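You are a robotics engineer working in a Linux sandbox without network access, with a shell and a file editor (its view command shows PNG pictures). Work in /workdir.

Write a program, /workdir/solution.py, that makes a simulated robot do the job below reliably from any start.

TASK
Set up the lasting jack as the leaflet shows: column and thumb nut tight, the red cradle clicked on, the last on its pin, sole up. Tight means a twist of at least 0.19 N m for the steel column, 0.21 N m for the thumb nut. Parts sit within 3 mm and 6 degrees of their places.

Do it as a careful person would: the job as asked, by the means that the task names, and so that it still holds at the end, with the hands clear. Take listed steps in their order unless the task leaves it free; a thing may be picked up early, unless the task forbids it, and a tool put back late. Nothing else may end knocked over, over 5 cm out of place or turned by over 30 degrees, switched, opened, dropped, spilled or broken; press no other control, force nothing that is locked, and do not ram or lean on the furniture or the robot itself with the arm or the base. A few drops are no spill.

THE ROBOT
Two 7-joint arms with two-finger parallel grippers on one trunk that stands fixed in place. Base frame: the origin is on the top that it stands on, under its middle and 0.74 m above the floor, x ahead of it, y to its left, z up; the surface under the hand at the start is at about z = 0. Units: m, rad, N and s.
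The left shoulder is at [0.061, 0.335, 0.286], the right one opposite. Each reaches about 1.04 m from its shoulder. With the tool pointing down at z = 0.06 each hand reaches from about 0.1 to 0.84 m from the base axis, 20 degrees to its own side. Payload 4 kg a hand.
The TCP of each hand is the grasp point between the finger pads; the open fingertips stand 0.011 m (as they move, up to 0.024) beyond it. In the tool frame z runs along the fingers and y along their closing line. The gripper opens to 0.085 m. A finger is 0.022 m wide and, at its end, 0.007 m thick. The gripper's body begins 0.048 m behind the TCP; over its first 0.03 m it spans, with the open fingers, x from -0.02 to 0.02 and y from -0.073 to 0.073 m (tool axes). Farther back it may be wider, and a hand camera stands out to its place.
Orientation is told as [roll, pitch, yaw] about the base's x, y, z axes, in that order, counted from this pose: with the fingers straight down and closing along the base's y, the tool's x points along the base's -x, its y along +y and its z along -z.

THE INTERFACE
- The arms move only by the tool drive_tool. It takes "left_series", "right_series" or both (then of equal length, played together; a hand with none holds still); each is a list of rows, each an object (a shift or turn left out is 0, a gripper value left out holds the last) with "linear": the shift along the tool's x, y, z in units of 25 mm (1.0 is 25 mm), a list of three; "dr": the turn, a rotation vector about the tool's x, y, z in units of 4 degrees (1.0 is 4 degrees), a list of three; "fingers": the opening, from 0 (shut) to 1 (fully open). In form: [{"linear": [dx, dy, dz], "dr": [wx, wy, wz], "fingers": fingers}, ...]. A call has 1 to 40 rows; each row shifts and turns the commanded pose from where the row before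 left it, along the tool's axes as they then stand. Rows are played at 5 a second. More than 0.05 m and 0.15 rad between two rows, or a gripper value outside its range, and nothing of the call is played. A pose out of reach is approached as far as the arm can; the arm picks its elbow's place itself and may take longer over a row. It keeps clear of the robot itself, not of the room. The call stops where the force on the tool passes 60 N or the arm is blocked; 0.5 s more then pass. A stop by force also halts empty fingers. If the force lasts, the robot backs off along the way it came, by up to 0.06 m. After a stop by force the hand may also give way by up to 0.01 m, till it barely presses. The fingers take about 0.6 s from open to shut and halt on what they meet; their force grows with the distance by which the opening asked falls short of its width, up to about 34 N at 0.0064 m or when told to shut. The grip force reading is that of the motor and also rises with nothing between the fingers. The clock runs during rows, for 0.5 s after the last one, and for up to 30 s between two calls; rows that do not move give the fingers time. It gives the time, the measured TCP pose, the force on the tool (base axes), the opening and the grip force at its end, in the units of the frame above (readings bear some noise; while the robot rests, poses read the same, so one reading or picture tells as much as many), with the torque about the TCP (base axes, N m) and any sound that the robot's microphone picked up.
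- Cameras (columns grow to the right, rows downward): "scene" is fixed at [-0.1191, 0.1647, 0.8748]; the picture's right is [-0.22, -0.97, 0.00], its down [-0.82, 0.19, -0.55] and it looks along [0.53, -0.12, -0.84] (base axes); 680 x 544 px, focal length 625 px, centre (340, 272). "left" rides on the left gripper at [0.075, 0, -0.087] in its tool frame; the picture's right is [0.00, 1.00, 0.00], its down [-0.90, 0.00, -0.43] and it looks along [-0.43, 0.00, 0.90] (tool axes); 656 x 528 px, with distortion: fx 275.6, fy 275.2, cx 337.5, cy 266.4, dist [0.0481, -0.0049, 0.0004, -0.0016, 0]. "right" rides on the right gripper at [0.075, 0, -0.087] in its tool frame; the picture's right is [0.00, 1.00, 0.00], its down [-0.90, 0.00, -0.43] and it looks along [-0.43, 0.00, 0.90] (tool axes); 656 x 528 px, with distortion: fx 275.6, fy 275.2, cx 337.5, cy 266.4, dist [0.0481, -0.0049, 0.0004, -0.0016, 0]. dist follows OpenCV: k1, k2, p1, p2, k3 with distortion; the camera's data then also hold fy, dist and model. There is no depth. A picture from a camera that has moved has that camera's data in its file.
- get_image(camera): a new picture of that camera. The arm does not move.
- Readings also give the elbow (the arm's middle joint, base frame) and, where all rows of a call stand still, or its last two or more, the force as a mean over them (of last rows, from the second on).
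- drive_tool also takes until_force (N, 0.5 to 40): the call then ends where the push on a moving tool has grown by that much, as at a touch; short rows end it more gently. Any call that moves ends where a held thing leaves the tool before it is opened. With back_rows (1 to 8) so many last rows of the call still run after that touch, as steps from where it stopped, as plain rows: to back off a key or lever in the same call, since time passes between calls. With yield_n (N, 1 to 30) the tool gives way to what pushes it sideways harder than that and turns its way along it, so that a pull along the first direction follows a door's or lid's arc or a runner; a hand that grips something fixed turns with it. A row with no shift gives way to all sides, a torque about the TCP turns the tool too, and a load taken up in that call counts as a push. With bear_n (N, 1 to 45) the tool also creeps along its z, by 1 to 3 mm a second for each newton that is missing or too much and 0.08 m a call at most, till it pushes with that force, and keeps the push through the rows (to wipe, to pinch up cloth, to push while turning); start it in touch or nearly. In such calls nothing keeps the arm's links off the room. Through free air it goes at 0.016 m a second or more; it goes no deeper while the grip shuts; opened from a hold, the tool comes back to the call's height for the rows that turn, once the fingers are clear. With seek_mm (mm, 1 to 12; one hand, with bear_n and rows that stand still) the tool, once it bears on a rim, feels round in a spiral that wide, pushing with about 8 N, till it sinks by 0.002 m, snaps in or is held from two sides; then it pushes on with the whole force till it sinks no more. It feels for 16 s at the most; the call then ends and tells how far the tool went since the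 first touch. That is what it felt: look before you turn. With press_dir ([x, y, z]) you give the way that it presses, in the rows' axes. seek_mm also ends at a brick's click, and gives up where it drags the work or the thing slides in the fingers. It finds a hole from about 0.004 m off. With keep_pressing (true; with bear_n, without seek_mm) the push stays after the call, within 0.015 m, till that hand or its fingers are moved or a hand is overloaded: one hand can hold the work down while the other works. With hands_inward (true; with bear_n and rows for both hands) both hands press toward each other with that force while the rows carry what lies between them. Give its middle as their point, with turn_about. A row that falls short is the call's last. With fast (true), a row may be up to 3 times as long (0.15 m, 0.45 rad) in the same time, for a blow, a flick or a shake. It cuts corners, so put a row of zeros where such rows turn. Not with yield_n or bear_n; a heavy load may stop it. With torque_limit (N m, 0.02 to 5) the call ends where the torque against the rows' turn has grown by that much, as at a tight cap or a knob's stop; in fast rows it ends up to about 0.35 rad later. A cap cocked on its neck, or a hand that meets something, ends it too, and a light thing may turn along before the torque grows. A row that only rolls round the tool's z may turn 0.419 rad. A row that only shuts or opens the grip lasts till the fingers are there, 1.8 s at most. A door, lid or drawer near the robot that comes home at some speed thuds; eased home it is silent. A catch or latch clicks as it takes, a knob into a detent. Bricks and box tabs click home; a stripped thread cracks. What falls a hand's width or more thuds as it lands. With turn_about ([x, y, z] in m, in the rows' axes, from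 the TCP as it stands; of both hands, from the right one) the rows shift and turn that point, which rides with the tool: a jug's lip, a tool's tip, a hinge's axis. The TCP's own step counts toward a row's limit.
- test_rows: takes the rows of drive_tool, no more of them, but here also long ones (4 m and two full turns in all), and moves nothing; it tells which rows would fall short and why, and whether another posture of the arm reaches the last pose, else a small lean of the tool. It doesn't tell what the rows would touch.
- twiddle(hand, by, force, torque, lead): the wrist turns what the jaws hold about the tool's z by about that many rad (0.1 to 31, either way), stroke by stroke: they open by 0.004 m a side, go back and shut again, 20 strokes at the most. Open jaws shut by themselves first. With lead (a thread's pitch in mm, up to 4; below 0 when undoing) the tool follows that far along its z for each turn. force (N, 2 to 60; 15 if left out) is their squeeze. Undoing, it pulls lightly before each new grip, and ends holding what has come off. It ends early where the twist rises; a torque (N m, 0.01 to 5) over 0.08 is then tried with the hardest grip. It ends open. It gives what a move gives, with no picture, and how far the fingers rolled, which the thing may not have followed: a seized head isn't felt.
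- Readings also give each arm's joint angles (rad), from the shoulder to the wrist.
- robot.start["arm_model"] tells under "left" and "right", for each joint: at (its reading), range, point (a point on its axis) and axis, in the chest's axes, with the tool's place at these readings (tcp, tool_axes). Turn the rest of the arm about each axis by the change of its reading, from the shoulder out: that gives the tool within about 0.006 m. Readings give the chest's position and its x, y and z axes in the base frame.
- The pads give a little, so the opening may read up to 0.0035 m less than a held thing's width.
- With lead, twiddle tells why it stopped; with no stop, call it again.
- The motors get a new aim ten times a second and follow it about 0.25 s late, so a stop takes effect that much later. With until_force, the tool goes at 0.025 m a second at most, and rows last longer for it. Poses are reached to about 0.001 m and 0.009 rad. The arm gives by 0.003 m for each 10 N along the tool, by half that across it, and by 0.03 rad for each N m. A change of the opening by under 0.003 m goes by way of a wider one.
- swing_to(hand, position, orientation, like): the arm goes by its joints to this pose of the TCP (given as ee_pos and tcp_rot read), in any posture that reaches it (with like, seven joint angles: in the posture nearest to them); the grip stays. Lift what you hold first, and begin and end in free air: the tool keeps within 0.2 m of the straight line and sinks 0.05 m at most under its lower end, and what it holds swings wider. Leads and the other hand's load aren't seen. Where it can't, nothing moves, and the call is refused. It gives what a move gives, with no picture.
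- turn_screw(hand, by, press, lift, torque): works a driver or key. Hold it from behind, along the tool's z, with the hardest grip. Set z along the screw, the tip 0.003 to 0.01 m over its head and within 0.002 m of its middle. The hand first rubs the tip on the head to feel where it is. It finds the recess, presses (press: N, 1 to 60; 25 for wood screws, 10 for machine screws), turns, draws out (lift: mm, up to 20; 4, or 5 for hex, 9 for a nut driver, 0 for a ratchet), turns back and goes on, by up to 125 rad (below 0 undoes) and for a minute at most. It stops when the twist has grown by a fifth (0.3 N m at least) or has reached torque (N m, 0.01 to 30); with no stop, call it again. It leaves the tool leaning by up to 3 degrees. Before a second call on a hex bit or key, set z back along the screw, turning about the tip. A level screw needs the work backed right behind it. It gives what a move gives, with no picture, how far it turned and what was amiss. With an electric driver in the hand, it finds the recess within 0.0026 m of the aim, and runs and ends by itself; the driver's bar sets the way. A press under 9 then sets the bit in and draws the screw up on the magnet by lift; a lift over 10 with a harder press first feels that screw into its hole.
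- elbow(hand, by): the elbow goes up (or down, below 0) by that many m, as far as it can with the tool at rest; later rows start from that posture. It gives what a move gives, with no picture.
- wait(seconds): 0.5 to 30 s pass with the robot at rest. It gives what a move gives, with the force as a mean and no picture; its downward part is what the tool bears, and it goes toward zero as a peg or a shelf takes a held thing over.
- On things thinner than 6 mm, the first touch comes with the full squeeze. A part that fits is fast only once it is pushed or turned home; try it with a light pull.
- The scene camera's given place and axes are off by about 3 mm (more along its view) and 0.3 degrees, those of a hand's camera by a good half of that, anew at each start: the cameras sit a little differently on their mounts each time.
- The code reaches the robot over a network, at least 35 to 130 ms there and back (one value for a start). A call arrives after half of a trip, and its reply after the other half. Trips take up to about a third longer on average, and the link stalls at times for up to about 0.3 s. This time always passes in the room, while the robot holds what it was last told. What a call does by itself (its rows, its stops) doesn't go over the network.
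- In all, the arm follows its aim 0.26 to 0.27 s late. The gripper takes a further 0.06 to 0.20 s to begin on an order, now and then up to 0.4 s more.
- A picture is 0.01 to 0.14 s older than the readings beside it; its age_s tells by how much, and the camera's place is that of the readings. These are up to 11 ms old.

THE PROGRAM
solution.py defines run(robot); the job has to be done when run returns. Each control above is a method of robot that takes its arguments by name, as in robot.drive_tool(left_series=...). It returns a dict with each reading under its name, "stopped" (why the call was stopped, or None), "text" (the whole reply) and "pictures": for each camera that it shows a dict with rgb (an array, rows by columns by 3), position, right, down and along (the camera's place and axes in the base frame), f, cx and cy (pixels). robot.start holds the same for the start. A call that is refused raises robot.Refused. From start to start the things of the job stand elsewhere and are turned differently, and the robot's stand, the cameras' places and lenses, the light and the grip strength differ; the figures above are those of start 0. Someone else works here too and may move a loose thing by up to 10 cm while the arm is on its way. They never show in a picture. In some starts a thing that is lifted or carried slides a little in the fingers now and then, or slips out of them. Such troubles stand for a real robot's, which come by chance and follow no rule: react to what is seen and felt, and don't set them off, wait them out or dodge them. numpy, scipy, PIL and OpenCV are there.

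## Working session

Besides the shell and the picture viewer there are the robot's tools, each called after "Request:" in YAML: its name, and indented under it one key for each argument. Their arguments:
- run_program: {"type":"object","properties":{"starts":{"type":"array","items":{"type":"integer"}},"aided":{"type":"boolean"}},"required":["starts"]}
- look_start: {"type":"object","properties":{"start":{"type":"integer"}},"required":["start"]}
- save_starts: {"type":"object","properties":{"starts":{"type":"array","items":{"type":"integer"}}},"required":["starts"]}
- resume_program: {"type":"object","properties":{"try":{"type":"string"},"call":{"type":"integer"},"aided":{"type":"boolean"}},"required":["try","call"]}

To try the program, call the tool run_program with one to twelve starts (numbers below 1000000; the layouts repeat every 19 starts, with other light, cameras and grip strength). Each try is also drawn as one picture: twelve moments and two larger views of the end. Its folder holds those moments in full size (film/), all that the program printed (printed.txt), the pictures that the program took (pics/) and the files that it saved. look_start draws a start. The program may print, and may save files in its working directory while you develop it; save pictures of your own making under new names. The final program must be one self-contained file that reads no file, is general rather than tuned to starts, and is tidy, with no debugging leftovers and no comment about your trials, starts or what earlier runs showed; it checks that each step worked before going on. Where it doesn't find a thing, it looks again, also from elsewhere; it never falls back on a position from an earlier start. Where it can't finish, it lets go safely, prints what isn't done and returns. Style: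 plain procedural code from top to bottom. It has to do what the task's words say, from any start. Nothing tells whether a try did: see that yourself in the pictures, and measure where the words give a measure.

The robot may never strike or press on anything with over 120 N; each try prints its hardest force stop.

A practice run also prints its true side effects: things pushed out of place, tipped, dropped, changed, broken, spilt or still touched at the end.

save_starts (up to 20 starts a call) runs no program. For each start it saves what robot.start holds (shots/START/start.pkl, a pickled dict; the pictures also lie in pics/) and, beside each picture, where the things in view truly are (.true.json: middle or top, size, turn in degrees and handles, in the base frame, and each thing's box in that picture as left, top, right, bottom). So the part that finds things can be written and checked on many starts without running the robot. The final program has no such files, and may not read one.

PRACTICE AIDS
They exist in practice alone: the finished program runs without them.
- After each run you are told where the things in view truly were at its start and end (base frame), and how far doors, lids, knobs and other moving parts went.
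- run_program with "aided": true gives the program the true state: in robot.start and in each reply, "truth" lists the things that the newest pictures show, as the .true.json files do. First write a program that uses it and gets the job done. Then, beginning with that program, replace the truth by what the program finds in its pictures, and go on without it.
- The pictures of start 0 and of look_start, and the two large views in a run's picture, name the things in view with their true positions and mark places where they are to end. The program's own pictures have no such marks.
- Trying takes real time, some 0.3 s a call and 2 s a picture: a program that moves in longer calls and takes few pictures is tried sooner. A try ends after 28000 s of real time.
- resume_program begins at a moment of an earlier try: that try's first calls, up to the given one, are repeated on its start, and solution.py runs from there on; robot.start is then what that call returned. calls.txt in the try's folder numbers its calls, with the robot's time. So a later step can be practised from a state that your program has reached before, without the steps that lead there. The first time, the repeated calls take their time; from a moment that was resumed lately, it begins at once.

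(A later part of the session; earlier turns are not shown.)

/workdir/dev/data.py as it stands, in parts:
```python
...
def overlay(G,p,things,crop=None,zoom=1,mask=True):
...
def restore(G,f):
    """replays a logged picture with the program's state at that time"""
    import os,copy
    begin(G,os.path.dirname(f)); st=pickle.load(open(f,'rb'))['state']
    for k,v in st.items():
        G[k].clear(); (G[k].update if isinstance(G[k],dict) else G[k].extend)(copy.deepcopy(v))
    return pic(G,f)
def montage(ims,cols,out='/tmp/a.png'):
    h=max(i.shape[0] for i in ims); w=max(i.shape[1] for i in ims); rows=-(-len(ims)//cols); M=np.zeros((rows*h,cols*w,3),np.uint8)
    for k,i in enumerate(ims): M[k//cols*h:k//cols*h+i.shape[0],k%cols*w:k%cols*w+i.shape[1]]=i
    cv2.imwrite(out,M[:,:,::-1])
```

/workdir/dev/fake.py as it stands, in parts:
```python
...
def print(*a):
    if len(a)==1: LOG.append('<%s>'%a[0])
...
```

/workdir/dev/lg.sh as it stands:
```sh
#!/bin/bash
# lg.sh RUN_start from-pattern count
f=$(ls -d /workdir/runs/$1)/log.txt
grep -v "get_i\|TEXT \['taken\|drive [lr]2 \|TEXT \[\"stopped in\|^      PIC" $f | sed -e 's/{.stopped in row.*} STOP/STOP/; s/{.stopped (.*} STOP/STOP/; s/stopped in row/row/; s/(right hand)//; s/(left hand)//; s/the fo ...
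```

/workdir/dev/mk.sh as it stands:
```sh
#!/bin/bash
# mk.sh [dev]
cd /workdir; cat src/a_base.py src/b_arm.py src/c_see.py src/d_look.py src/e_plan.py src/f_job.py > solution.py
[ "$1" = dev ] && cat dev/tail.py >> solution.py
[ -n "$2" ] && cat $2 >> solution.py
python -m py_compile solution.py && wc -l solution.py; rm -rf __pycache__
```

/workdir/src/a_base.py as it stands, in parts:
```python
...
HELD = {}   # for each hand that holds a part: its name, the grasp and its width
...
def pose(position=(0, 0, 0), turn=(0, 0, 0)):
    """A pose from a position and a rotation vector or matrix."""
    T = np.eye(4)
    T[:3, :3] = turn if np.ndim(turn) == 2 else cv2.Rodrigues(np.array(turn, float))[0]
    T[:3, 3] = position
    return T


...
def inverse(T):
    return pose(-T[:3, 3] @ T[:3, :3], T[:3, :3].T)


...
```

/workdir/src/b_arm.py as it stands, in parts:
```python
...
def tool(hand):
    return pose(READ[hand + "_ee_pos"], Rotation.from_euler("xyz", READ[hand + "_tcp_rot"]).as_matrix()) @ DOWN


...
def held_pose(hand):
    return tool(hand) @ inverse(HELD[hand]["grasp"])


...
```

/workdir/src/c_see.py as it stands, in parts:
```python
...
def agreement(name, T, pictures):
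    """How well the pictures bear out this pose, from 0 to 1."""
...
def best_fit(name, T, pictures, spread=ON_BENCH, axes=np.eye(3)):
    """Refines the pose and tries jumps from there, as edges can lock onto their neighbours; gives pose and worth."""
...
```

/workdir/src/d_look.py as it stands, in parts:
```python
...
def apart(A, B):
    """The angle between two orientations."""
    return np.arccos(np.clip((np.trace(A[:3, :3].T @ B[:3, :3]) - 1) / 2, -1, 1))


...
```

```bash
cd /workdir; dev/lg.sh 025_start22 "=========== last" 70 230
```

```text
> fit =========== last 
< plan_for last last ['takes'] right w55 tilt 0 q [ 1.259  0.981 -0.001  0.907  0.001  1.253 -0.086] cpu 1.6
> pick_up right last [251.2 273.0 0.0] tilt 0.0 yaw -112.8 
   #369 794.9 swing r p[303.8 144.4 197.5] r[-0.1 0.2 -56.5] F[0.1,-0.6,0.0] T[-0.02,-0.01,0.01] w85.6 g0   
   #370 799.0 swing r p[257.5 288.1 111.6] r[0.0 -0.1 -112.8] F[-0.7,0.0,0.2] T[0.0,-0.01,0.0] w85.6 g0   
  fit last 0.85 moved [0.3 -0.4 0.0] 0.5  | err [0.2 0.3 0.1] true tilt 0 yaw 157.0
   #373 801.8 drive r3 p[257.6 288.1 111.9] r[0.0 0.0 -112.8] F[0.2,-0.1,0.0] T[-0.03,0.0,0.0] w69.2 g0   
   #374 805.2 drive r6 p[256.6 287.4 57.1] r[0.0 0.0 -113.3] F[0.1,0.3,-0.1] T[0.02,0.0,0.01] w69.2 g0 {'until_force': 6}  
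   #375 806.7 drive r4 p[257.8 287.7 57.1] r[0.0 -0.1 -113.3] F[0.6,0.6,0.2] T[-0.01,0.0,0.04] w69.2 g0 {'until_force': 6}  
   #376 809.4 drive r5 p[258.9 286.1 21.9] r[0.0 0.0 -113.3] F[0.2,-0.6,0.4] T[0.01,-0.05,0.02] w69.2 g0 {'until_force': 6}  
   #377 810.8 drive r4 p[258.0 288.1 21.7] r[0.0 -0.1 -113.3] F[-0.6,0.0,0.0] T[0.0,-0.02,-0.01] w69.2 g0 {'until_force': 6}  
   #378 812.3 drive r4 p[257.5 287.3 21.9] r[0.0 0.0 -113.3] F[-0.2,-0.2,-0.1] T[0.02,0.03,0.0] w69.2 g0 {'until_force': 6}  
   #379 813.9 drive r3 p[257.8 287.2 22.3] r[0.0 0.3 -113.2] F[0.5,-0.1,-0.3] T[-0.02,0.01,0.01] w54.8 g40   
< close_on last w 54.8 [251.4 272.6 0.0] tilt 0.0 yaw -113.3 | err [0.2 0.3 0.1] true tilt 0 yaw 157.0 cpu 0.0
   #380 816.8 drive r5 p[257.4 287.3 61.5] r[0.0 0.3 -113.2] F[0.8,-0.2,-1.7] T[0.04,0.0,0.0] w54.8 g40 {'until_force': 14}  
< pick_up last missing [] cpu 0.4
> pass_over right 
   #381 820.3 swing r p[256.7 287.9 262.1] r[0.0 0.3 -113.2] F[0.3,0.1,-2.2] T[0.01,-0.03,-0.01] w54.8 g40   
   #382 822.6 swing r p[277.3 164.6 195.6] r[-27.5 -28.5 -140.3] F[0.7,0.7,-2.5] T[0.0,0.02,0.02] w54.8 g40   
   #383 825.0 swing r p[325.8 102.2 232.0] r[-50.0 -62.0 -169.8] F[-0.5,0.2,-2.1] T[0.01,0.02,0.01] w54.8 g40   
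   #384 827.4 swing r p[459.9 0.2 262.6] r[88.9 -81.8 0.9] F[-0.4,-0.5,-2.9] T[0.02,-0.03,0.03] w54.8 g40   
   #385 828.6 swing r p[459.5 0.3 202.9] r[89.0 -81.8 0.8] F[-0.5,-0.2,-2.2] T[-0.03,0.0,-0.01] w54.8 g40   
   #386 830.9 swing l p[511.2 237.5 393.2] r[26.3 7.5 -163.4] F[-0.3,-0.5,-0.8] T[0.0,-0.01,0.0] w85.3 g0   
   #387 833.0 swing l p[453.4 149.7 242.3] r[38.8 -45.9 -153.1] F[-0.4,0.2,0.2] T[-0.03,0.03,0.02] w85.3 g0   
   #388 835.2 swing l p[455.4 113.5 175.6] r[-88.2 -82.0 -1.8] F[0.2,1.1,0.2] T[0.01,-0.02,0.02] w85.3 g0   
> check_grasp right last 
  fit last 0.40 moved [-0.2 -0.4 -1.7] 1.3  | err [-0.5 -0.6 -1.4] true tilt 90 yaw 0.0
  fit last 0.45 moved [-0.0 -9.5 1.7] 9.4  | err [0.4 -7.4 2.5] true tilt 90 yaw 0.0
  fit last 0.39 moved [0.2 1.8 -1.6] 14.7  | err [0.1 -0.2 -1.7] true tilt 90 yaw 0.0
  fit last 0.62 moved [0.7 -21.7 -2.3] 3.7  | err [0.5 -13.6 0.8] true tilt 90 yaw 0.0
  fit last 0.44 moved [0.1 10.8 -0.6] 22.3  | err [-1.0 6.2 -2.5] true tilt 90 yaw 0.0
  fit last 0.42 moved [-3.8 -2.9 -6.1] 3.4  | err [-3.6 10.8 -3.2] true tilt 90 yaw 0.0
  fit last 0.42 moved [2.0 2.8 1.4] 1.7  | err [0.2 -5.7 -11.1] true tilt 90 yaw 0.0
  fit last 0.50 moved [0.7 -8.2 0.9] 4.5  | err [0.8 14.1 0.4] true tilt 90 yaw 0.0
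  fit last 0.30 moved [-1.2 3.2 1.2] 4.0  | err [-4.6 -4.7 -19.5] true tilt 90 yaw 0.0
< check_grasp part moved in tool axes [3.1 -1.0 -18.4] [0.5 -26.3 2.8] | err [0.5 -13.6 0.8] true tilt 90 yaw 0.0 -> [460.3 6.0 205.2] tilt 64.0 yaw 79.9 cpu 3.9
   #393 843.2 drive l3 p[455.3 113.3 175.6] r[-88.4 -82.0 -1.6] F[-0.4,0.5,-0.5] T[-0.01,0.0,0.01] w68.3 g0   
   #394 847.7 drive l8 p[457.9 35.2 157.8] r[-166.8 -66.5 79.5] F[-0.4,0.2,0.3] T[0.0,0.01,-0.04] w68.3 g0 {'until_force': 6} {'the left wrist leant on something,up to 56 N': '','hardest press of base,trunk or arm so far': '46 N',
      TEXT ['the left wrist leant on something,up to 56 N','hardest press of base,trunk or arm so far: 46 N','stops so far: 1','row 5 : the arm was blocked (hand on something outside); the commanded pose is now the measured one']
   #395 848.7 drive l6 p[454.0 37.6 161.9] r[-168.8 -65.8 80.9] F[0.5,0.3,-0.1] T[-0.01,0.01,-0.03] w68.3 g0  {'the left wrist leant on something,up to 56 N': '','hardest press of base,trunk or arm so far': '54 N','stops so far': 
      TEXT ['the left wrist leant on something,up to 56 N','hardest press of base,trunk or arm so far: 54 N','stops so far: 2','row 2 : the arm was blocked (hand on something outside); the commanded pose is now the measured one']
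!! go_in TROUBLE the fingers met something on their way to the last
!! pass_over TROUBLE the fingers met something on their way to the last
!! fit TROUBLE the fingers met something on their way to the last
> free_hands  
   #396 850.0 drive l3 p[454.1 37.6 161.9] r[-168.8 -65.8 80.9] F[0.0,0.4,0.0] T[0.0,-0.02,-0.02] w68.3 g0  {'hardest press of base,trunk or arm so far': '54 N','stops so far': 2} 
      TEXT ['hardest press of base,trunk or arm so far: 54 N','stops so far: 2']
> put_down right 
   #397 852.6 swing l p[433.7 66.4 224.7] r[65.1 -51.0 174.7] F[-0.4,-0.5,-0.7] T[0.0,-0.01,-0.01] w68.3 g0  {'hardest press of base,trunk or arm so far': '54 N','stops so far': 2} 
      TEXT ['hardest press of base,trunk or arm so far: 54 N','stops so far: 2']
   #398 854.9 swing l p[512.3 181.6 359.4] r[28.7 2.8 -174.7] F[0.8,0.1,-0.4] T[-0.01,0.02,0.01] w68.3 g0  {'hardest press of base,trunk or arm so far': '54 N','stops so far': 2} 
      TEXT ['hardest press of base,trunk or arm so far: 54 N','stops so far: 2']
   #399 857.4 swing l p[467.3 328.8 701.8] r[0.5 59.6 -179.7] F[-0.5,-0.4,0.2] T[-0.01,0.02,-0.01] w68.3 g0  {'hardest press of base,trunk or arm so far': '54 N','stops so far': 2} 
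      TEXT ['hardest press of base,trunk or arm so far: 54 N','stops so far: 2']
!! put_down TROUBLE there is no place to put the last down
!! free_hands TROUBLE there is no place to put the last down
> free_hands  
> put_down right 
!! put_down TROUBLE there is no place to put the last down
!! free_hands TROUBLE there is no place to put the last down
> free_hands  
> put_down right 
!! put_down TROUBLE there is no place to put the last down
!! free_hands TROUBLE there is no place to put the last down
> free_hands  
> put_down right 
!! put_down TROUBLE there is no place to put the last down
!! free_hands TROUBLE there is no place to put the last down
> free_hands  
> put_down right 
!! put_down TROUBLE there is no place to put the last down
```

```bash
cd /workdir; dev/lg.sh 025_start24 "=========== column" 90 230
```

```text
> fit =========== column 
< plan_for column column [] right w33 tilt 0 q [ 0.894  0.534  0.     1.64  -0.     0.967  1.986] cpu 6.9
> pick_up right column [355.3 39.6 0.0] tilt 0.0 yaw 0.0 
   #56 153.5 swing r p[355.3 39.2 159.8] r[-0.1 0.1 -15.1] F[0.4,-0.5,0.1] T[-0.04,0.0,-0.02] w85.1 g0   
  fit column 0.67 moved [0.3 0.2 0.0] 0.0  | err [0.5 -0.1 -0.5] true tilt 0 yaw -77.0
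   #59 156.5 drive r3 p[355.6 39.3 159.8] r[-0.1 0.0 -15.1] F[0.1,0.8,-0.5] T[0.01,-0.01,-0.02] w47.2 g0   
   #60 159.9 drive r6 p[354.0 39.2 105.0] r[-0.1 0.0 -15.1] F[-0.2,0.1,1.3] T[-0.01,0.04,0.0] w47.2 g0 {'until_force': 6}  
   #61 161.4 drive r4 p[355.2 40.5 104.8] r[0.3 -0.1 -14.7] F[0.4,-0.4,0.1] T[-0.03,-0.01,0.03] w47.2 g0 {'until_force': 6}  
   #62 164.0 drive r5 p[355.1 39.2 70.1] r[0.2 -0.1 -15.2] F[-0.4,0.2,0.2] T[-0.02,0.01,0.03] w47.2 g0 {'until_force': 6}  
   #63 165.5 drive r4 p[355.7 40.3 69.9] r[-0.3 0.1 -15.2] F[0.3,0.0,-0.5] T[-0.02,0.02,-0.01] w47.2 g0 {'until_force': 6}  
   #64 167.1 drive r3 p[355.7 40.2 70.0] r[-0.2 0.1 -14.7] F[0.2,-0.6,0.4] T[0.01,-0.02,-0.04] w32.7 g30   
< close_on column w 32.7 [355.5 39.9 0.0] tilt 0.0 yaw 0.0 | err [0.5 -0.1 -0.5] true tilt 0 yaw -77.0 cpu 0.0
   #65 169.9 drive r6 p[357.7 41.1 109.0] r[-0.2 0.1 -14.7] F[-0.7,-0.7,-3.9] T[-0.02,0.02,-0.02] w32.7 g30 {'until_force': 14}  
< pick_up column missing [] cpu 0.4
   #66 171.8 swing r p[239.9 175.2 137.8] r[-0.2 0.2 -0.2] F[0.0,0.6,-0.3] T[0.01,0.02,-0.01] w0.0 g21   
!! travel TROUBLE the column slipped out of the fingers
!! fit TROUBLE the column slipped out of the fingers
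> free_hands  
   #67 173.4 drive r3 p[240.1 175.0 137.6] r[-0.2 0.2 -0.2] F[0.7,-0.9,0.0] T[-0.02,-0.02,-0.01] w29.6 g0   
   #68 175.4 drive r7 p[240.4 174.6 201.1] r[-0.2 0.2 -0.2] F[-0.3,-0.1,0.1] T[0.0,-0.04,0.0] w29.6 g0   
< free_hands  cpu 0.0
> fit =========== column 
> search column 
   #69 179.2 swing r p[496.6 -21.7 461.6] r[25.2 16.3 -86.5] F[0.2,-0.7,-0.9] T[-0.02,-0.01,-0.01] w29.6 g0   
   #70 182.7 swing r p[467.3 -328.8 701.5] r[0.1 59.6 179.9] F[0.8,-0.8,0.7] T[0.01,-0.01,0.02] w29.6 g0   
   #71 184.8 swing l p[417.5 186.4 429.9] r[11.5 27.5 -177.2] F[0.0,0.1,-0.4] T[0.0,0.06,0.01] w84.9 g0   
   #72 186.8 swing l p[223.5 174.8 226.7] r[-0.2 0.0 179.7] F[0.3,0.3,0.0] T[0.01,0.02,0.0] w84.9 g0   
< find column [320.9 157.7 15.9] tilt 89.7 yaw 170.0 0.83 | err [0.8 -0.1 0.1] true tilt 89 yaw -8.0 cpu 3.2
< on_its_way column 0.04 off seat [0.1 1.4 0.3] | err [-84.9 -20.0 38.9] true tilt 89 yaw -8.0 cpu 0.1
   #75 193.1 swing l p[299.4 145.0 234.0] r[-9.5 -8.9 -179.5] F[0.9,-0.5,0.2] T[-0.01,-0.02,0.02] w84.9 g0   
   #76 194.8 swing l p[374.4 129.8 211.3] r[-18.7 -17.9 -177.1] F[1.4,-0.2,-0.2] T[0.02,0.0,-0.04] w84.9 g0   
< find column [320.9 157.6 15.9] tilt 89.7 yaw 170.1 0.81 | err [0.8 -0.2 0.1] true tilt 89 yaw -8.0 cpu 5.6
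< on_its_way column 0.07 off seat [0.1 -0.7 0.3] | err [-84.9 -20.1 36.8] true tilt 89 yaw -8.0 cpu 0.1
  fit column 0.81 moved [-0.0 0.0 -0.0] 0.0  | err [0.7 -0.2 0.1] true tilt 89 yaw -8.0
  fit column 0.80 moved [0.1 0.4 -1.1] 1.8  | err [0.9 0.2 -1.0] true tilt 89 yaw -8.0
< search column[320.9 157.6 15.9] tilt 89.7 yaw 170.1 | err [0.7 -0.2 0.1] true tilt 89 yaw -8.0 cpu 9.8
< plan_for column column ['rest','useful'] right w33 tilt 0 q [ 1.115  0.889 -0.001  1.091  0.001  1.161  0.325] cpu 8.6
> pick_up right column [320.9 157.6 15.9] tilt 89.7 yaw 170.1 
   #79 212.6 swing l p[503.1 197.5 419.0] r[3.5 16.9 -179.4] F[-0.2,-0.4,0.2] T[0.01,0.02,0.0] w84.9 g0   
   #80 214.7 swing l p[467.3 328.6 701.6] r[0.3 59.8 -179.7] F[0.4,0.4,-0.8] T[-0.02,-0.01,0.01] w84.9 g0   
   #81 216.3 drive r3 p[467.3 -328.6 701.4] r[0.2 59.6 -180.0] F[-0.6,0.2,0.0] T[0.0,-0.02,-0.01] w85.0 g0   
   #82 218.8 swing r p[559.4 -16.5 444.7] r[5.4 29.3 -137.1] F[1.0,0.8,0.2] T[0.02,0.04,0.03] w85.0 g0   
   #83 221.2 swing r p[328.7 223.3 116.1] r[0.0 0.1 -97.3] F[-0.4,-0.2,-0.3] T[0.02,-0.01,0.03] w85.0 g0   
  fit column 0.86 moved [-0.1 -0.1 0.0] 0.1  | err [0.7 -0.3 0.1] true tilt 89 yaw -8.0
   #86 224.0 drive r3 p[329.2 223.1 116.3] r[0.0 0.2 -97.4] F[0.3,0.6,-0.4] T[-0.01,0.05,-0.01] w39.9 g0   
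   #87 227.5 drive r6 p[329.5 223.7 60.2] r[-0.2 -0.2 -97.4] F[-0.2,0.2,0.5] T[0.01,0.02,0.0] w39.9 g0 {'until_force': 6}  
   #88 230.1 drive r5 p[330.1 221.1 26.3] r[0.1 -0.2 -97.4] F[0.0,0.1,0.0] T[0.02,0.0,0.03] w39.9 g0 {'until_force': 6}  
   #89 231.5 drive r4 p[330.0 223.1 25.7] r[0.1 -0.2 -97.4] F[-0.4,0.6,-0.6] T[0.01,-0.01,0.02] w39.9 g0 {'until_force': 6}  
   #90 233.1 drive r4 p[328.9 223.2 26.7] r[0.0 0.3 -97.7] F[0.3,-0.1,-0.1] T[0.02,0.01,-0.02] w39.9 g0 {'until_force': 6}  
   #91 234.7 drive r3 p[329.0 223.2 26.5] r[0.0 0.3 -97.7] F[0.8,0.9,0.0] T[0.02,-0.03,0.02] w32.8 g30   
< close_on column w 32.8 [320.8 157.6 15.9] tilt 89.7 yaw 170.0 | err [0.7 -0.3 0.1] true tilt 89 yaw -8.0 cpu 0.0
   #92 237.5 drive r6 p[328.8 223.0 66.1] r[0.0 0.4 -97.7] F[0.5,-0.2,-5.0] T[0.1,-0.01,-0.01] w32.8 g30 {'until_force': 14}  
< pick_up column missing [] cpu 0.5
> put_down right 
   #93 269.9 swing r p[179.7 146.9 288.6] r[12.3 -6.8 -41.6] F[0.0,0.0,-4.3] T[0.08,0.11,-0.01] w32.8 g30   
   #94 272.4 swing r p[123.5 -14.3 420.7] r[14.2 -28.9 7.3] F[0.1,0.1,-3.7] T[-0.05,0.14,-0.02] w31.7 g30   
   #95 274.1 swing r p[77.9 -56.1 477.8] r[-13.0 -41.0 51.0] F[-0.5,-0.2,-4.6] T[-0.08,0.11,0.0] w31.7 g30   
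   #96 276.1 swing r p[-24.7 -63.8 448.8] r[-23.8 -27.2 89.4] F[0.3,0.1,-5.3] T[-0.14,0.07,0.0] w31.7 g30   
   #97 279.1 swing r p[21.1 -143.8 288.6] r[-42.3 -20.1 51.6] F[0.8,0.2,-4.1] T[-0.05,0.13,-0.02] w31.7 g30   
   #98 280.8 swing r p[-18.7 -122.4 201.5] r[-54.7 -5.9 73.9] F[0.9,-1.1,-3.8] T[-0.09,0.13,-0.03] w31.7 g30   
   #99 282.5 swing r p[-39.1 -133.8 101.4] r[-63.0 12.4 91.3] F[-0.1,-0.4,-3.9] T[-0.09,0.08,-0.03] w31.7 g30   
   REFUSED swing_to swing_to was refused: it found no way there; nothing moved
   #100 284.7 swing r p[45.4 -153.5 93.1] r[-70.5 49.5 98.1] F[0.3,0.5,-2.9] T[-0.06,0.08,-0.01] w31.7 g29   
   REFUSED swing_to swing_to was refused: it found no way there; nothing moved
   REFUSED swing_to swing_to was refused: it found no way there; nothing moved
!! travel TROUBLE swing_to was refused: it found no way there; nothing moved
!! put_down TROUBLE swing_to was refused: it found no way there; nothing moved
!! fit TROUBLE swing_to was refused: it found no way there; nothing moved
> free_hands  
> put_down right 
   #101 286.6 swing r p[39.1 -151.4 84.5] r[-72.6 46.2 98.4] F[-0.2,0.5,-4.9] T[-0.09,0.09,0.01] w31.7 g29   
   REFUSED swing_to swing_to was refused: it found no way there; nothing moved
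   REFUSED swing_to swing_to was refused: it found no way there; nothing moved
   REFUSED swing_to swing_to was refused: it found no way there; nothing moved
!! travel TROUBLE swing_to was refused: it found no way there; nothing moved
!! put_down TROUBLE swing_to was refused: it found no way there; nothing moved
!! free_hands TROUBLE swing_to was refused: it found no way there; nothing moved
> free_hands  
> put_down right 
   REFUSED swing_to swing_to was refused: it found no way there; nothing moved
   REFUSED swing_to swing_to was refused: it found no way there; nothing moved
   #102 289.2 swing r p[79.5 -158.7 97.7] r[-75.4 66.3 98.7] F[-0.2,0.1,-3.6] T[-0.02,0.09,-0.01] w31.7 g30   
   REFUSED swing_to swing_to was refused: it found no way there; nothing moved
!! travel TROUBLE swing_to was refused: it found no way there; nothing moved
!! put_down TROUBLE swing_to was refused: it found no way there; nothing moved
!! free_hands TROUBLE swing_to was refused: it found no way there; nothing moved
> free_hands  
> put_down right 
   REFUSED swing_to swing_to was refused: it found no way there; nothing moved
   REFUSED swing_to swing_to was refused: it found no way there; nothing moved
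   REFUSED swing_to swing_to was refused: it found no way there; nothing moved
```

```bash
cd /workdir; cat dev/data.py; cat dev/state.py; cat dev/mkres.py; grep -n "PIC\|check_grasp" runs/025_start22/log.txt | tail -8
```

```text
import pickle,glob,json,re,sys,time
import numpy as np,cv2
RUNS={int(re.search(r'start(\d+)',d).group(1)):d for d in glob.glob('/workdir/runs/01[12]_start*')}
NAMES={'brass pin':'pin','toe slide':'slide','black spacer':'spacer','green last':'last','steel column':'column','thumb nut':'nut','toe cradle':'cradle','pin holder':'holder','leaflet':'leaflet'}
def raw(f):
    p=pickle.load(open(f,'rb')); p['rgb']=cv2.imdecode(p['rgb'],1); return p
def truths(s,G):
    T={}
    L=[t for f in glob.glob(f'/workdir/shots/{s}/pics/*.true.json') for t in json.load(open(f))['things']]
    if s in RUNS:
        for f in sorted(glob.glob(RUNS[s]+'/v*.pkl')):
            t=pickle.load(open(f,'rb'))['truth']; L+=t['things'] if isinstance(t,dict) else t
    for t in L:
        n=NAMES[t['name']]; T[n]=G['pose']((*t['centre'][:2],0),(0,0,np.radians(t['yaw']+(90 if n=='last' else 0))))
    T['plate']=T['holder']@G['spin'](np.radians(85))@G['pose']((-0.09,-0.23,0),(0,0,-np.pi/2))
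    return T
class Replay:
    class Refused(Exception): pass
    def drive_tool(s,**k): return {'stopped':None}
    def get_image(s,camera): return {**s.p['read'],'pictures':{camera:s.p}}
def source(files='a_base b_arm c_see'):
    return ''.join(open(f'/workdir/src/{f}.py').read() for f in files.split())
def pic(G,f):
    r=G['LINK']['robot']=Replay(); r.p=raw(f); p=G['take_picture'](r.p['cam']); p['raw']=r.p['rgb']; p['truth']=r.p.get('truth'); p['file']=f; return p
def begin(G,d):
    for k in ('READ','MOUNT','ROOM','WHERE','HELD'): G[k].clear()
    st=pickle.load(open(d+'/start.pkl','rb')); G['READ'].update(st); G['learn_arms'](st); G['ROOM']['planes']=np.array([[0,0,1.,0]])
def overlay(G,p,things,crop=None,zoom=1,mask=True):
    im=p['raw'].copy()
    if mask: im[p['hidden']>0]=(im[p['hidden']>0]*0.6+(0,0,70)).astype(np.uint8)
    A=[G['outline'](G['MODEL'][n],p,G['inverse'](G['camera_pose'](p))@T)[1] for n,T in things]
    lo=np.zeros(2,int)
    if crop:
        u=A[0]; c=np.clip((u.min(0)+u.max(0))/2,0,(656,528)); h=max(np.ptp(u,axis=0).max()/2+15,30); h=min(h,260); lo=np.maximum(c-h,0).astype(int); hi=(lo+2*h).astype(int); zoom=crop/(2*h)
        im=im[lo[1]:hi[1],lo[0]:hi[0]]
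    if zoom!=1: im=cv2.resize(im,None,fx=zoom,fy=zoom,interpolation=cv2.INTER_CUBIC)
    for k,u in enumerate(A):
        for q in (u-lo+0.5)*zoom-0.5: cv2.circle(im,tuple(int(round(v)) for v in np.clip(q,-1e4,1e4)),0 if zoom<2 else 1,(255,0,255) if k==0 or not crop else (0,255,255),-1)
    return im
def err(G,T,U):
    d=(T[:3,3]-U[:3,3])*1000; return '%5.1f %5.1f %5.1f %6.1f'%(*d,np.degrees(G['turn_between'](U,T)[2]))
ALL='a_base b_arm c_see d_look e_plan f_job'
def restore(G,f):
    """replays a logged picture with the program's state at that time"""
    import os,copy
    begin(G,os.path.dirname(f)); st=pickle.load(open(f,'rb'))['state']
    for k,v in st.items():
        G[k].clear(); (G[k].update if isinstance(G[k],dict) else G[k].extend)(copy.deepcopy(v))
    return pic(G,f)
def montage(ims,cols,out='/tmp/a.png'):
    h=max(i.shape[0] for i in ims); w=max(i.shape[1] for i in ims); rows=-(-len(ims)//cols); M=np.zeros((rows*h,cols*w,3),np.uint8)
    for k,i in enumerate(ims): M[k//cols*h:k//cols*h+i.shape[0],k%cols*w:k%cols*w+i.shape[1]]=i
    cv2.imwrite(out,M[:,:,::-1])
import sys,os; os.environ['OMP_NUM_THREADS']=os.environ['OPENBLAS_NUM_THREADS']='1'; sys.path.insert(0,'/workdir/dev')
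from data import *
exec(source(ALL)); G=globals()
np.set_printoptions(precision=3,suppress=True,linewidth=200)
def lastpic(d): return sorted(glob.glob(f'/workdir/runs/{d}/v*.pkl'))[-1]
def why(name,T,levels=None):
    from collections import Counter
    own = as_balls(apply(T, MODEL[name]["cloud"])); balls = {hand: obstacles(hand, (name,), parked_arm(OTHER[hand])) for hand in HANDS}
    for tilts in levels or TILTS:
        c=Counter(); best=-1
        for g in grips(name,T,tilts):
            goal=T@g['grasp']; room=box_gap(goal,spread_hand(g),balls['left']); best=max(best,room)
            if room<=0.0015: c['room']+=1; continue
            if box_gap(goal, pack(hand_boxes(g["width"] + 0.004)), own)<=0: c['own']+=1; continue
            for h in HANDS:
                if not list(islice(postures(h,goal),1)): c[h+' ik']+=1
                elif reach_in(h,goal,g,balls[h]) is None: c[h+' in']+=1
                elif reach_in(h,goal,g,balls[h],[raised(goal,0.04)]) is None: c[h+' lift']+=1
                else: c[h+' OK']+=1
        print(tilts,dict(c),round(best,4))
"""mkres.py RUN_startK CALL [code]: dev build that goes on from the state logged at the last picture up to that call"""
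import sys,glob,pickle,base64,os
import numpy as np
d='/workdir/runs/'+sys.argv[1]; n=int(sys.argv[2])
P=[pickle.load(open(f,'rb')) for f in sorted(glob.glob(d+'/v*.pkl'))]; p=[p for p in P if p['call']<=n][-1]
st=pickle.load(open(d+'/start.pkl','rb'))
blob=base64.b64encode(pickle.dumps((p['state'],{k:st[k] for k in ('arm_model','chest position')}))).decode()
print(p['call'],{k:list(p['state'][k]) for k in ('WHERE','HELD','MISSING','DONE')})
open('/tmp/res.py','w').write('''
import base64 as _b64
_ST,_START=_pk.loads(_b64.b64decode(%r))
_la=learn_arms
def learn_arms(start): _la(_START)
def survey():
    for k,v in _ST.items():
        g=globals()[k]; (g.update if isinstance(g,dict) else g.extend)(v)
%s
'''%(blob,sys.argv[3] if len(sys.argv)>3 else ''))
os.system('/workdir/dev/mk.sh dev /tmp/res.py')
554:      PIC v037
556:< check_grasp part moved in tool axes [0.0 0.0 0.0] [0.0 0.0 0.0] | err [0.3 -0.2 -0.2] true tilt 0 yaw -90.0 -> [290.3 -21.2 168.8] tilt 0.1 yaw 90.1 cpu 0.1
572:      PIC v038
583:      PIC v039
607:      PIC v040
608:> check_grasp right last 
612:      PIC v041
622:< check_grasp part moved in tool axes [3.1 -1.0 -18.4] [0.5 -26.3 2.8] | err [0.5 -13.6 0.8] true tilt 90 yaw 0.0 -> [460.3 6.0 205.2] tilt 64.0 yaw 79.9 cpu 3.9
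```

```bash
cd /workdir; cat > /tmp/t.py <<'E'
exec(open('/workdir/dev/state.py').read())
d='/workdir/runs/025_start22/'
a=restore(G,d+'v040.pkl'); b=restore(G,d+'v041.pkl')
before=held_pose('right')
axes=tool('right')[:3,:3]; spread=(0.005, 0.002, 0.005, 0.08, 0.1, 0.05)
f0=best_fit('last',before,[b,a],spread,axes)
res=[f0]
for sw in (0.25,-0.25,0.5,-0.5):
    turned = tool('right') @ pose(turn=(0, sw, 0)) @ inverse(HELD['right']["grasp"])
    res.append(best_fit('last',turned,[b,a],spread,axes))
for T,w in res: print(w,[agreement('last',T,[p]) for p in (a,b)],T[:3,3],np.degrees(apart(T,before)))
best=max(res,key=lambda r:r[1])[0]
for p in (a,b):
    t=p['truth']; t=t['things'] if isinstance(t,dict) else t
    print([x for x in t if 'last' in x['name']])
montage([overlay(G,p,[('last',T)]) for T in (f0[0],best) for p in (a,b)],2)
E
python /tmp/t.py
```

```text
0.40576196612065013 [np.float64(0.8536219752713862), np.float64(0.3185614570111747)] [0.462 0.022 0.217] 1.2537139436522091
0.7788082662111833 [np.float64(0.7788082662111833), 0.0] [0.459 0.015 0.212] 11.587278899181154
0.3985905732307357 [np.float64(0.8794584758824417), np.float64(0.31183188928655137)] [0.461 0.023 0.217] 0.651510909768555
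0.767888114280219 [np.float64(0.767888114280219), 0.0] [0.462 0.01  0.213] 13.774890556860253
0.542981365999718 [np.float64(0.8935618941349747), np.float64(0.37129575359273204)] [0.463 0.033 0.221] 11.88496141232272
[{'name': 'green last', 'centre': [0.461, -0.01, 0.219], 'size': [0.066, 0.154, 0.066], 'yaw': 0.0, 'tilt': 90, 'foot_top_z': [0.138, 0.3]}]
[{'name': 'green last', 'centre': [0.461, -0.01, 0.219], 'size': [0.066, 0.154, 0.066], 'yaw': 0.0, 'tilt': 90, 'foot_top_z': [0.138, 0.3]}]
```

View /tmp/a.png

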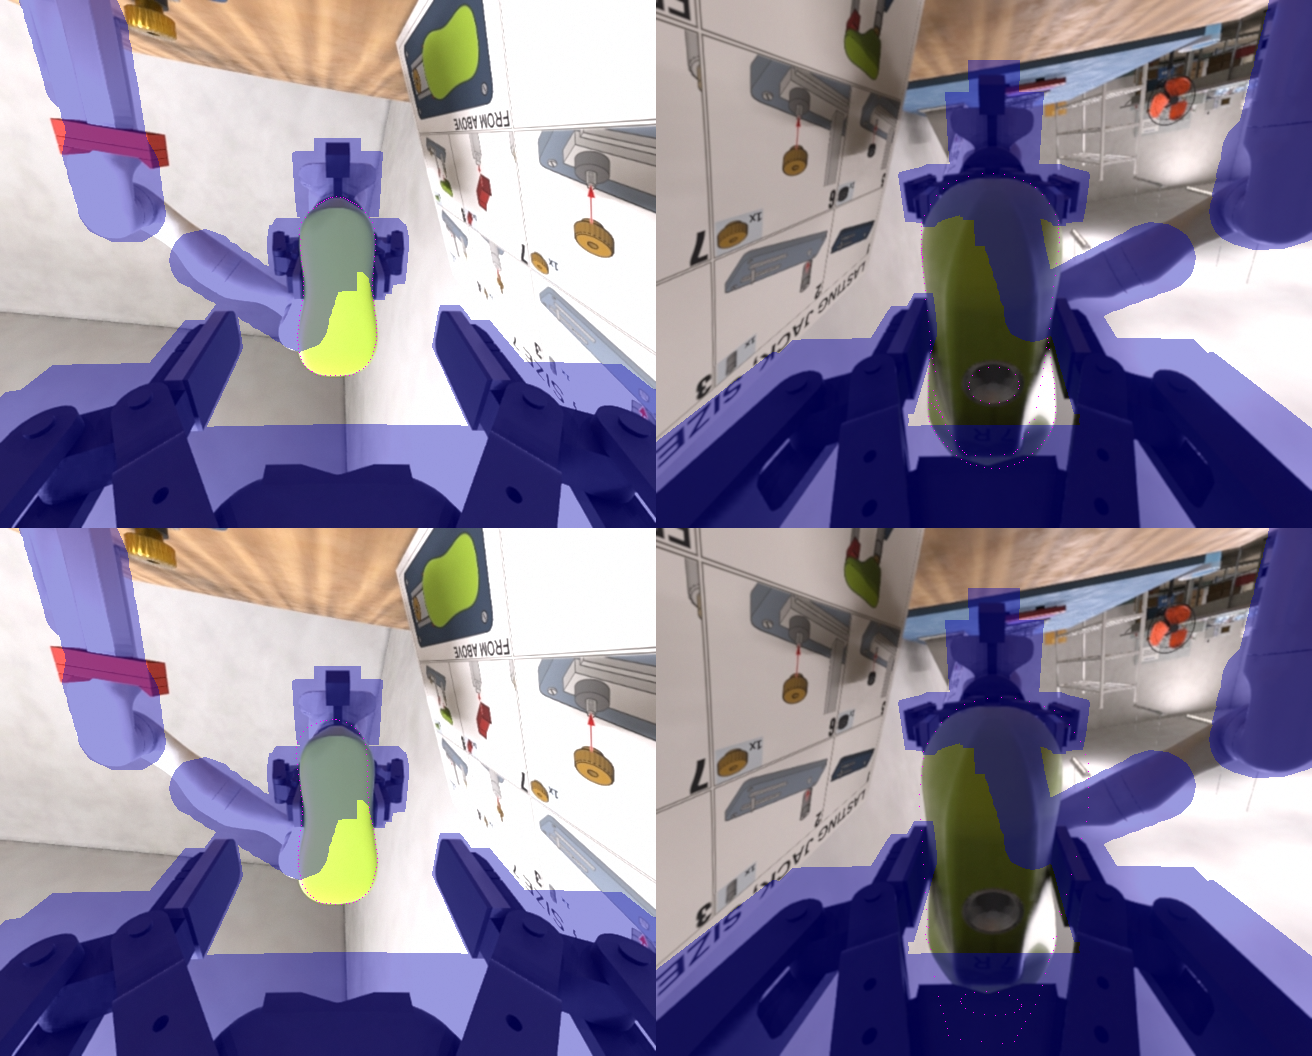

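```bash
cd /workdir; grep -c REFUSED runs/02[2-5]_start*/log.txt | grep -v ":0"; for f in $(grep -l REFUSED runs/02[2-5]_start*/log.txt); do echo $f; grep -B1 -m2 REFUSED $f | cut -c1-150; done; grep -l "leant on" runs/0*/log.txt; grep -h "plan_for" runs/02[2-5]_start*/log.txt | awk '{print $3,$4,$5,$6}' | sed 's/ left.*//; s/ right.*//' | sort | uniq -c
```

```text
runs/022_start4/log.txt:1
runs/022_start9/log.txt:1
runs/025_start24/log.txt:54
runs/025_start26/log.txt:1
runs/025_start37/log.txt:1
runs/022_start4/log.txt
   #417 923.3 swing l p[72.7 82.8 410.8] r[-20.0 2.1 53.5] F[0.4, 0.0, -0.3] T[0.0, 0.0, 0.0] w85.4 g0   
   REFUSED swing_to swing_to was refused: it found no way there; nothing moved
runs/022_start9/log.txt
   #391 821.6 swing l p[92.3 115.9 307.1] r[27.1 14.7 -141.4] F[-0.4, 0.0, 0.0] T[0.02, -0.01, 0.0] w85.2 g0   
   REFUSED swing_to swing_to was refused: it found no way there; nothing moved
runs/025_start24/log.txt
   #99 282.5 swing r p[-39.1 -133.8 101.4] r[-63.0 12.4 91.3] F[-0.1, -0.4, -3.9] T[-0.09, 0.08, -0.03] w31.7 g30   
   REFUSED swing_to swing_to was refused: it found no way there; nothing moved
   #100 284.7 swing r p[45.4 -153.5 93.1] r[-70.5 49.5 98.1] F[0.3, 0.5, -2.9] T[-0.06, 0.08, -0.01] w31.7 g29   
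   REFUSED swing_to swing_to was refused: it found no way there; nothing moved
runs/025_start26/log.txt
   #371 794.4 swing r p[345.1 149.3 322.5] r[-22.3 37.1 -64.8] F[-0.4, -0.6, -1.9] T[-0.08, -0.03, -0.01] w51.5 g32   
   REFUSED swing_to swing_to was refused: it found no way there; nothing moved
runs/025_start37/log.txt
   #370 788.1 swing l p[34.6 -95.2 267.6] r[63.4 -8.1 98.9] F[-0.1, -0.3, -2.1] T[0.02, 0.01, 0.0] w54.3 g42   
   REFUSED swing_to swing_to was refused: it found no way there; nothing moved
runs/025_start22/log.txt
     19 TROUBLE no hand can
      3 column column ['rest', 'useful']
     26 column column []
      2 cradle cradle ['rest', 'useful']
      2 cradle cradle ['takes']
     22 cradle cradle []
      2 last last ['rest']
     26 last last ['takes']
      2 last last []
     24 nut nut []
      2 pin pin ['rest', 'useful']
     25 pin pin []
     33 slide slide []
     23 spacer spacer []
```

```bash
cd /workdir; dev/lg.sh 025_start19 "slipped" 75 200 | grep -v "^   #.*swing"; cat dev/fake.py | head -80; cat dev/drops.py
```

```text
!! travel TROUBLE the nut slipped out of the fingers
!! fit TROUBLE the nut slipped out of the fingers
> free_hands  
   #216 477.0 drive r3 p[331.9 59.4 115.8] r[0.1 -0.1 -144.5] F[-0.7,0.0,0.6] T[0.0,0.03,0.02] w30.0 g0   
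   #217 479.2 drive r8 p[331.0 60.9 201.1] r[0.1 -0.1 -144.5] F[-0.4,0.6,-0.3] T[-0.02,-0.01,0.02] w30.0 g0   
< free_hands  cpu 0.0
> fit =========== nut 
> search nut 
   #218 481.0 drive r3 p[331.0 60.9 200.9] r[0.1 -0.1 -144.5] F[0.0,0.0,-0.4] T[-0.03,0.0,0.0] w85.3 g0   
< find nut [237.1 47.3 7.2] tilt 46.7 yaw 123.4 0.72 | err [3.2 2.5 4.4] true tilt 180 yaw 125.0 cpu 0.9
< on_its_way nut 0.00 off seat [0.0 0.0 0.0] | err [124.9 20.8 35.0] true tilt 180 yaw 125.0 cpu 0.1
< find nut [236.6 39.1 0.0] tilt 0.0 yaw -0.0 0.68 | err [-0.4 0.1 0.0] true tilt 180 yaw 125.0 cpu 2.1
< on_its_way nut 0.00 off seat [0.0 0.0 0.0] | err [124.9 20.8 35.0] true tilt 180 yaw 125.0 cpu 0.1
  fit nut 0.68 moved [0.0 0.0 0.0] 0.0  | err [-0.4 0.1 0.0] true tilt 180 yaw 125.0
  fit nut 0.74 moved [0.6 0.9 -4.1] 8.5  | err [0.4 1.2 -4.1] true tilt 180 yaw 125.0
< search nut[238.1 41.3 -4.0] tilt 8.5 yaw -0.3 | err [0.4 1.2 -4.1] true tilt 180 yaw 125.0 cpu 4.0
!! plan_for TROUBLE no hand can take the nut as it lies
!! fit TROUBLE no hand can take the nut as it lies
> free_hands  
   #226 521.2 drive r3 p[164.3 -30.5 200.1] r[-7.2 25.0 -151.5] F[-0.3,-0.3,0.2] T[-0.01,-0.02,0.01] w85.3 g0   
   #227 522.6 drive r4 p[164.3 -30.4 200.1] r[-7.2 25.0 -151.5] F[-0.8,-0.5,0.7] T[0.02,-0.04,0.0] w85.3 g0   
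< free_hands  cpu 0.0
> fit =========== nut 
!! plan_for TROUBLE no hand can take the nut as it lies
!! fit TROUBLE no hand can take the nut as it lies
> free_hands  
   #228 553.7 drive r3 p[164.3 -30.5 200.1] r[-7.2 25.0 -151.5] F[-0.3,-0.4,-0.8] T[0.01,-0.05,0.01] w85.3 g0   
   #229 555.2 drive r4 p[164.3 -30.4 200.0] r[-7.2 25.0 -151.5] F[-0.4,-0.8,0.8] T[-0.03,0.01,-0.01] w85.3 g0   
< free_hands  cpu 0.0
> fit =========== nut 
!! plan_for TROUBLE no hand can take the nut as it lies
!! fit TROUBLE no hand can take the nut as it lies
> free_hands  
   #230 586.4 drive r3 p[164.3 -30.5 200.1] r[-7.2 25.0 -151.5] F[0.7,0.2,0.6] T[0.0,-0.05,0.01] w85.3 g0   
   #231 587.8 drive r4 p[164.3 -30.5 200.1] r[-7.2 25.0 -151.5] F[0.0,0.4,-0.2] T[-0.04,0.01,-0.03] w85.3 g0   
< free_hands  cpu 0.0
> fit =========== nut 
!! plan_for TROUBLE no hand can take the nut as it lies
!! fit TROUBLE no hand can take the nut as it lies
> free_hands  
   #232 618.9 drive r3 p[164.3 -30.5 200.0] r[-7.2 25.0 -151.5] F[-0.9,0.6,-0.1] T[-0.02,-0.02,0.0] w85.3 g0   
   #233 620.4 drive r4 p[164.3 -30.4 200.1] r[-7.2 25.0 -151.5] F[0.0,0.1,0.8] T[0.03,0.01,0.02] w85.3 g0   
< free_hands  cpu 0.0
> fit =========== nut 
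!! plan_for TROUBLE no hand can take the nut as it lies
!! fit TROUBLE no hand can take the nut as it lies
> free_hands  
   #234 651.5 drive r3 p[164.3 -30.5 200.1] r[-7.2 25.0 -151.5] F[-0.4,-0.5,0.8] T[0.02,0.01,-0.02] w85.3 g0   
   #235 652.9 drive r4 p[164.3 -30.5 200.1] r[-7.2 25.0 -151.5] F[0.3,0.5,-1.1] T[0.02,-0.05,-0.04] w85.3 g0   
< free_hands  cpu 0.0
> fit =========== nut 
!! plan_for TROUBLE no hand can take the nut as it lies
!! fit TROUBLE no hand can take the nut as it lies
> free_hands  
   #236 684.1 drive r3 p[164.3 -30.5 200.1] r[-7.2 25.0 -151.5] F[-0.7,0.5,0.4] T[-0.03,0.0,-0.01] w85.3 g0   
   #237 685.5 drive r4 p[164.3 -30.4 200.1] r[-7.2 25.0 -151.5] F[0.0,0.6,-0.1] T[-0.01,0.02,0.01] w85.3 g0   
< free_hands  cpu 0.0
> fit =========== nut 
!! plan_for TROUBLE no hand can take the nut as it lies
!! fit TROUBLE no hand can take the nut as it lies
> free_hands  
   #238 716.7 drive r3 p[164.3 -30.5 200.1] r[-7.2 25.0 -151.5] F[0.2,0.6,0.0] T[0.03,-0.02,-0.01] w85.3 g0   
   #239 718.1 drive r4 p[164.3 -30.5 200.0] r[-7.2 25.0 -151.5] F[-0.6,-0.2,0.1] T[0.02,0.0,0.02] w85.3 g0   
< free_hands  cpu 0.0
> fit =========== nut 
!! plan_for TROUBLE no hand can take the nut as it lies
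!! fit TROUBLE no hand can take the nut as it lies
> free_hands  
   #240 749.3 drive r3 p[164.3 -30.5 200.0] r[-7.2 25.0 -151.5] F[0.4,-1.0,-0.1] T[-0.01,0.01,-0.03] w85.3 g0   
   #241 750.7 drive r4 p[164.3 -30.5 200.0] r[-7.2 25.0 -151.5] F[-0.2,-1.1,-0.6] T[0.0,0.03,0.0] w85.3 g0   
< free_hands  cpu 0.0
> fit =========== nut 
!! plan_for TROUBLE no hand can take the nut as it lies
"""kinematic stand-in: checks the planner on the layouts without physics or pictures"""
import sys,os; os.environ['OMP_NUM_THREADS']=os.environ['OPENBLAS_NUM_THREADS']='1'; sys.path.insert(0,'/workdir/dev')
from data import *
exec(source(ALL)); G=globals(); cv2.setNumThreads(1)
np.set_printoptions(precision=2,suppress=True,linewidth=200)
class Fake:
    class Refused(Exception): pass
    def __init__(s,st): s.start=st; s.q={h:np.array(st[h+'_joint angles']) for h in HANDS}; s.w={h:OPEN for h in HANDS}; s.t=0; s.expect={}
    def reply(s,stopped=None):
        r={'stopped':stopped,'heard':'snap','clock':s.t}
        for h in HANDS:
            T=forward(h,s.q[h])[0]
            r.update({h+'_ee_pos':T[:3,3],h+'_tcp_rot':Rotation.from_matrix((T@DOWN)[:3,:3]).as_euler('xyz'),h+'_joint angles':s.q[h].copy(),h+'_grip_width':s.w[h],h+'_ft_torque':[0,0,0.4]})
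        return r
    def swing_to(s,hand,position,like,orientation):
        s.t+=1+np.abs(np.array(like)-s.q[hand]).max()*3; s.q[hand]=np.array(like); return s.reply()
    def drive_tool(s,**k):
        h='left' if 'left_series' in k else 'right'; rows=k[h+'_series']; assert len(rows)<=40,len(rows); T=forward(h,s.q[h])[0]; s.t+=0.5+0.2*len(rows)
        for r in rows:
            d=np.array(r.get('dr',[0,0,0]))*np.radians(4); l=np.array(r.get('linear',[0,0,0]))*0.025
            assert np.linalg.norm(l)<=0.05 and (np.linalg.norm(d)<=0.15 or (np.abs(d[:2]).max()<1e-6 and abs(d[2])<0.419)),(l,d)
            T=T@pose(l,d); s.q[h]=follow(h,s.q[h],T)
            if not within_range(h,s.q[h],0): LOG.append('RANGE %s %s'%(h,s.q[h]))
            if 'fingers' in r: s.w[h]=r['fingers']*OPEN if r['fingers']>0 else s.expect.get(h,0)
        return s.reply('torque' if k.get('torque_limit') and RANDOM.random()<0.3 else None)
LOG=[]
take_picture=lambda c:dict(camera=c,place=tool(c if c!='scene' else 'left')@pose(CAMERA_AT)@CAMERA_AXES)
refine=lambda n,T,*a,**k:T
agreement=lambda *a:0.9
best_fit=lambda n,T,*a,**k:(T,0.9)
on_its_way=lambda n,p:(seat(n),0.9)
pixels=lambda p,l:l[...,:2]
review=lambda *a:None
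look_at_load=lambda h:look(OTHER[h],centre(HELD[h]["name"],held_pose(h)),0.24,lambda R:R[2,2]*-1)
calibrate=lambda p:None
find=lambda n,*a:(TRUE[n],0.9)
def map_bench(p):
    WHERE['leaflet']=TRUE['leaflet']; ROOM['bench']=np.array([[-0.65,-0.36],[0.65,0.49]]); P=WHERE['plate']; wall=-P[:3,1]
    ROOM['planes']=np.array([np.r_[UP,0],np.r_[wall,0.49-wall@P[:3,3]]]); return True
_close=close_on
def close_on(hand,grip,T):
    LINK['robot'].expect[hand]=grip['width']; _close(hand,grip,T)
    LOG.append('%s:%s%.0f/%.0f'%(grip['name'][:3],hand[0].upper(),np.degrees(np.arccos(-tool(hand)[2,2])),grip['width']*1000))
    if grip['name'] in WHERE and grip['name'] in WHERE: pass
_sd=screw_down
def screw_down(h,t,s): LOG.append('s%.1f'%s); return _sd(h,t,s)
_pd=put_down
def put_down(*a): LOG.append('PUT'); _pd(*a)
def insert(hand,target):
    n=HELD[hand]['name']; settle(hand,raised(target,THREAD[n][0] if n in THREAD else 0)@HELD[hand]['grasp'])
_print=print
def print(*a):
    if len(a)==1: LOG.append('<%s>'%a[0])
def trial(s,change=None,order=None):
    global TRUE,ORDER
    for k in (READ,MOUNT,ROOM,WHERE,HELD,MISSING,DONE,LOG): k.clear()
    st=pickle.load(open(f'/workdir/shots/{s}/start.pkl','rb')); TRUE=truths(s,G); TRUE.setdefault('spacer',pose((0.3,-0.33,0))); READ.update(st); learn_arms(st)
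    if change: change(TRUE)
    t0=time.time(); r=Fake(st)
    try: run(r)
    except Trouble as e: LOG.append('TROUBLE %s'%e)
    _print(s,' '.join(LOG),'| sim %.0f cpu %.0f'%(r.t,time.time()-t0),flush=True)
if __name__=='__main__':
    for s in map(int,sys.argv[1:]): trial(s)
"""planner coverage for fallen parts"""
import sys; sys.path.insert(0,'/workdir/dev')
from fake import *
import fake
ADJ=os.environ.get('ADJ')
def setup(s,name,rng):
    for k in (READ,MOUNT,ROOM,WHERE,HELD,MISSING,DONE): k.clear()
    st=pickle.load(open(f'/workdir/shots/{s}/start.pkl','rb')); T=fake.TRUE=truths(s,fake.G); T.setdefault('spacer',pose((0.3,-0.33,0))); READ.update(st); learn_arms(st)
    for h in HANDS: READ[h+'_joint angles']=PARKED.copy()
    WHERE.update(T); fake.map_bench(None)
    for n in ORDER[:ORDER.index(name)]: WHERE[n]=seat(n); DONE.append(n)
    del WHERE[name]; rests=resting_poses(name); m=MODEL[name]
    balls=np.vstack([stand_balls()]+[as_balls(apply(U,MODEL[n]['cloud'])) for n,U in WHERE.items()]); balls=balls[balls[:,2]<0.13]
    from scipy.spatial import cKDTree
    while True:
        u=np.clip(rng.uniform(-0.3,1.2),0,1); p=(T[name][:3,3]*(1-u)+seat(name)[:3,3]*u+rng.normal(size=3)*0.05)*(1,1,0); k=rng.integers(len(rests))
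        loc=apply(inverse(WHERE['plate']),p); p[2]=0.016*(abs(loc[0])<0.125 and abs(loc[1])<0.05)
        U=pose(p)@spin(rng.uniform(0,7))@pose(-apply(rests[k],m['centre'])*(1,1,0))@rests[k]
        b=balls[balls[:,2]>p[2]+0.0005]
        if (cKDTree(apply(U,m['cloud'])).query(b[:,:3])[0]-b[:,3]).min()>0.003 and on_bench(p,0.02):
            if ADJ:
                if p[2]>0: continue
                a=rng.uniform(0,7); d=np.array([np.cos(a),np.sin(a),0])
                if m['round'] and abs(U[2,2])<0.5: d=unit(np.cross(U[:3,2],UP))*np.sign(np.cos(a))
                V=U; tree=cKDTree(np.vstack([m['cloud'],m['skin'],m['vertices']])); gone=0
                while gone<0.15:
                    g=(tree.query(apply(inverse(V),b[:,:3]))[0]-b[:,3]).min()
                    if g<0.0015: break
                    st=max(0.0005,g-0.0015); V=pose(d*st)@V; gone+=st
                else: continue
                U=V
            WHERE[name]=U; return k,U
if __name__=='__main__':
    for name in sys.argv[2:]:
        out=[]; t0=time.time()
        for i in range(int(sys.argv[1])):
            rng=np.random.default_rng(i); s=i%19; k,U=setup(s,name,rng); t1=time.time()
            try:
                p=plan_for(name); r='U' if 'nudge' in p else 'N' if p['grip']['name']!=name else 'r' if 'takes' in p and 'rest' in p else 'p' if 'takes' in p else 'm' if 'useful' in p else 'C' if 'rest' in p else 's'
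                if r in 'NCU': r='(%s%d r%d)'%(r,i,k)
            except Trouble: r='[%d r%d z%.0f]'%(i,k,apply(U,MODEL[name]['vertices'])[:,2].min()*1000)
            if time.time()-t1>30: r+='<%.0fs>'%(time.time()-t1)
            out.append(r)
        fake._print(name,len(resting_poses(name)),''.join(out),'%.0f s'%(time.time()-t0),flush=True)
```

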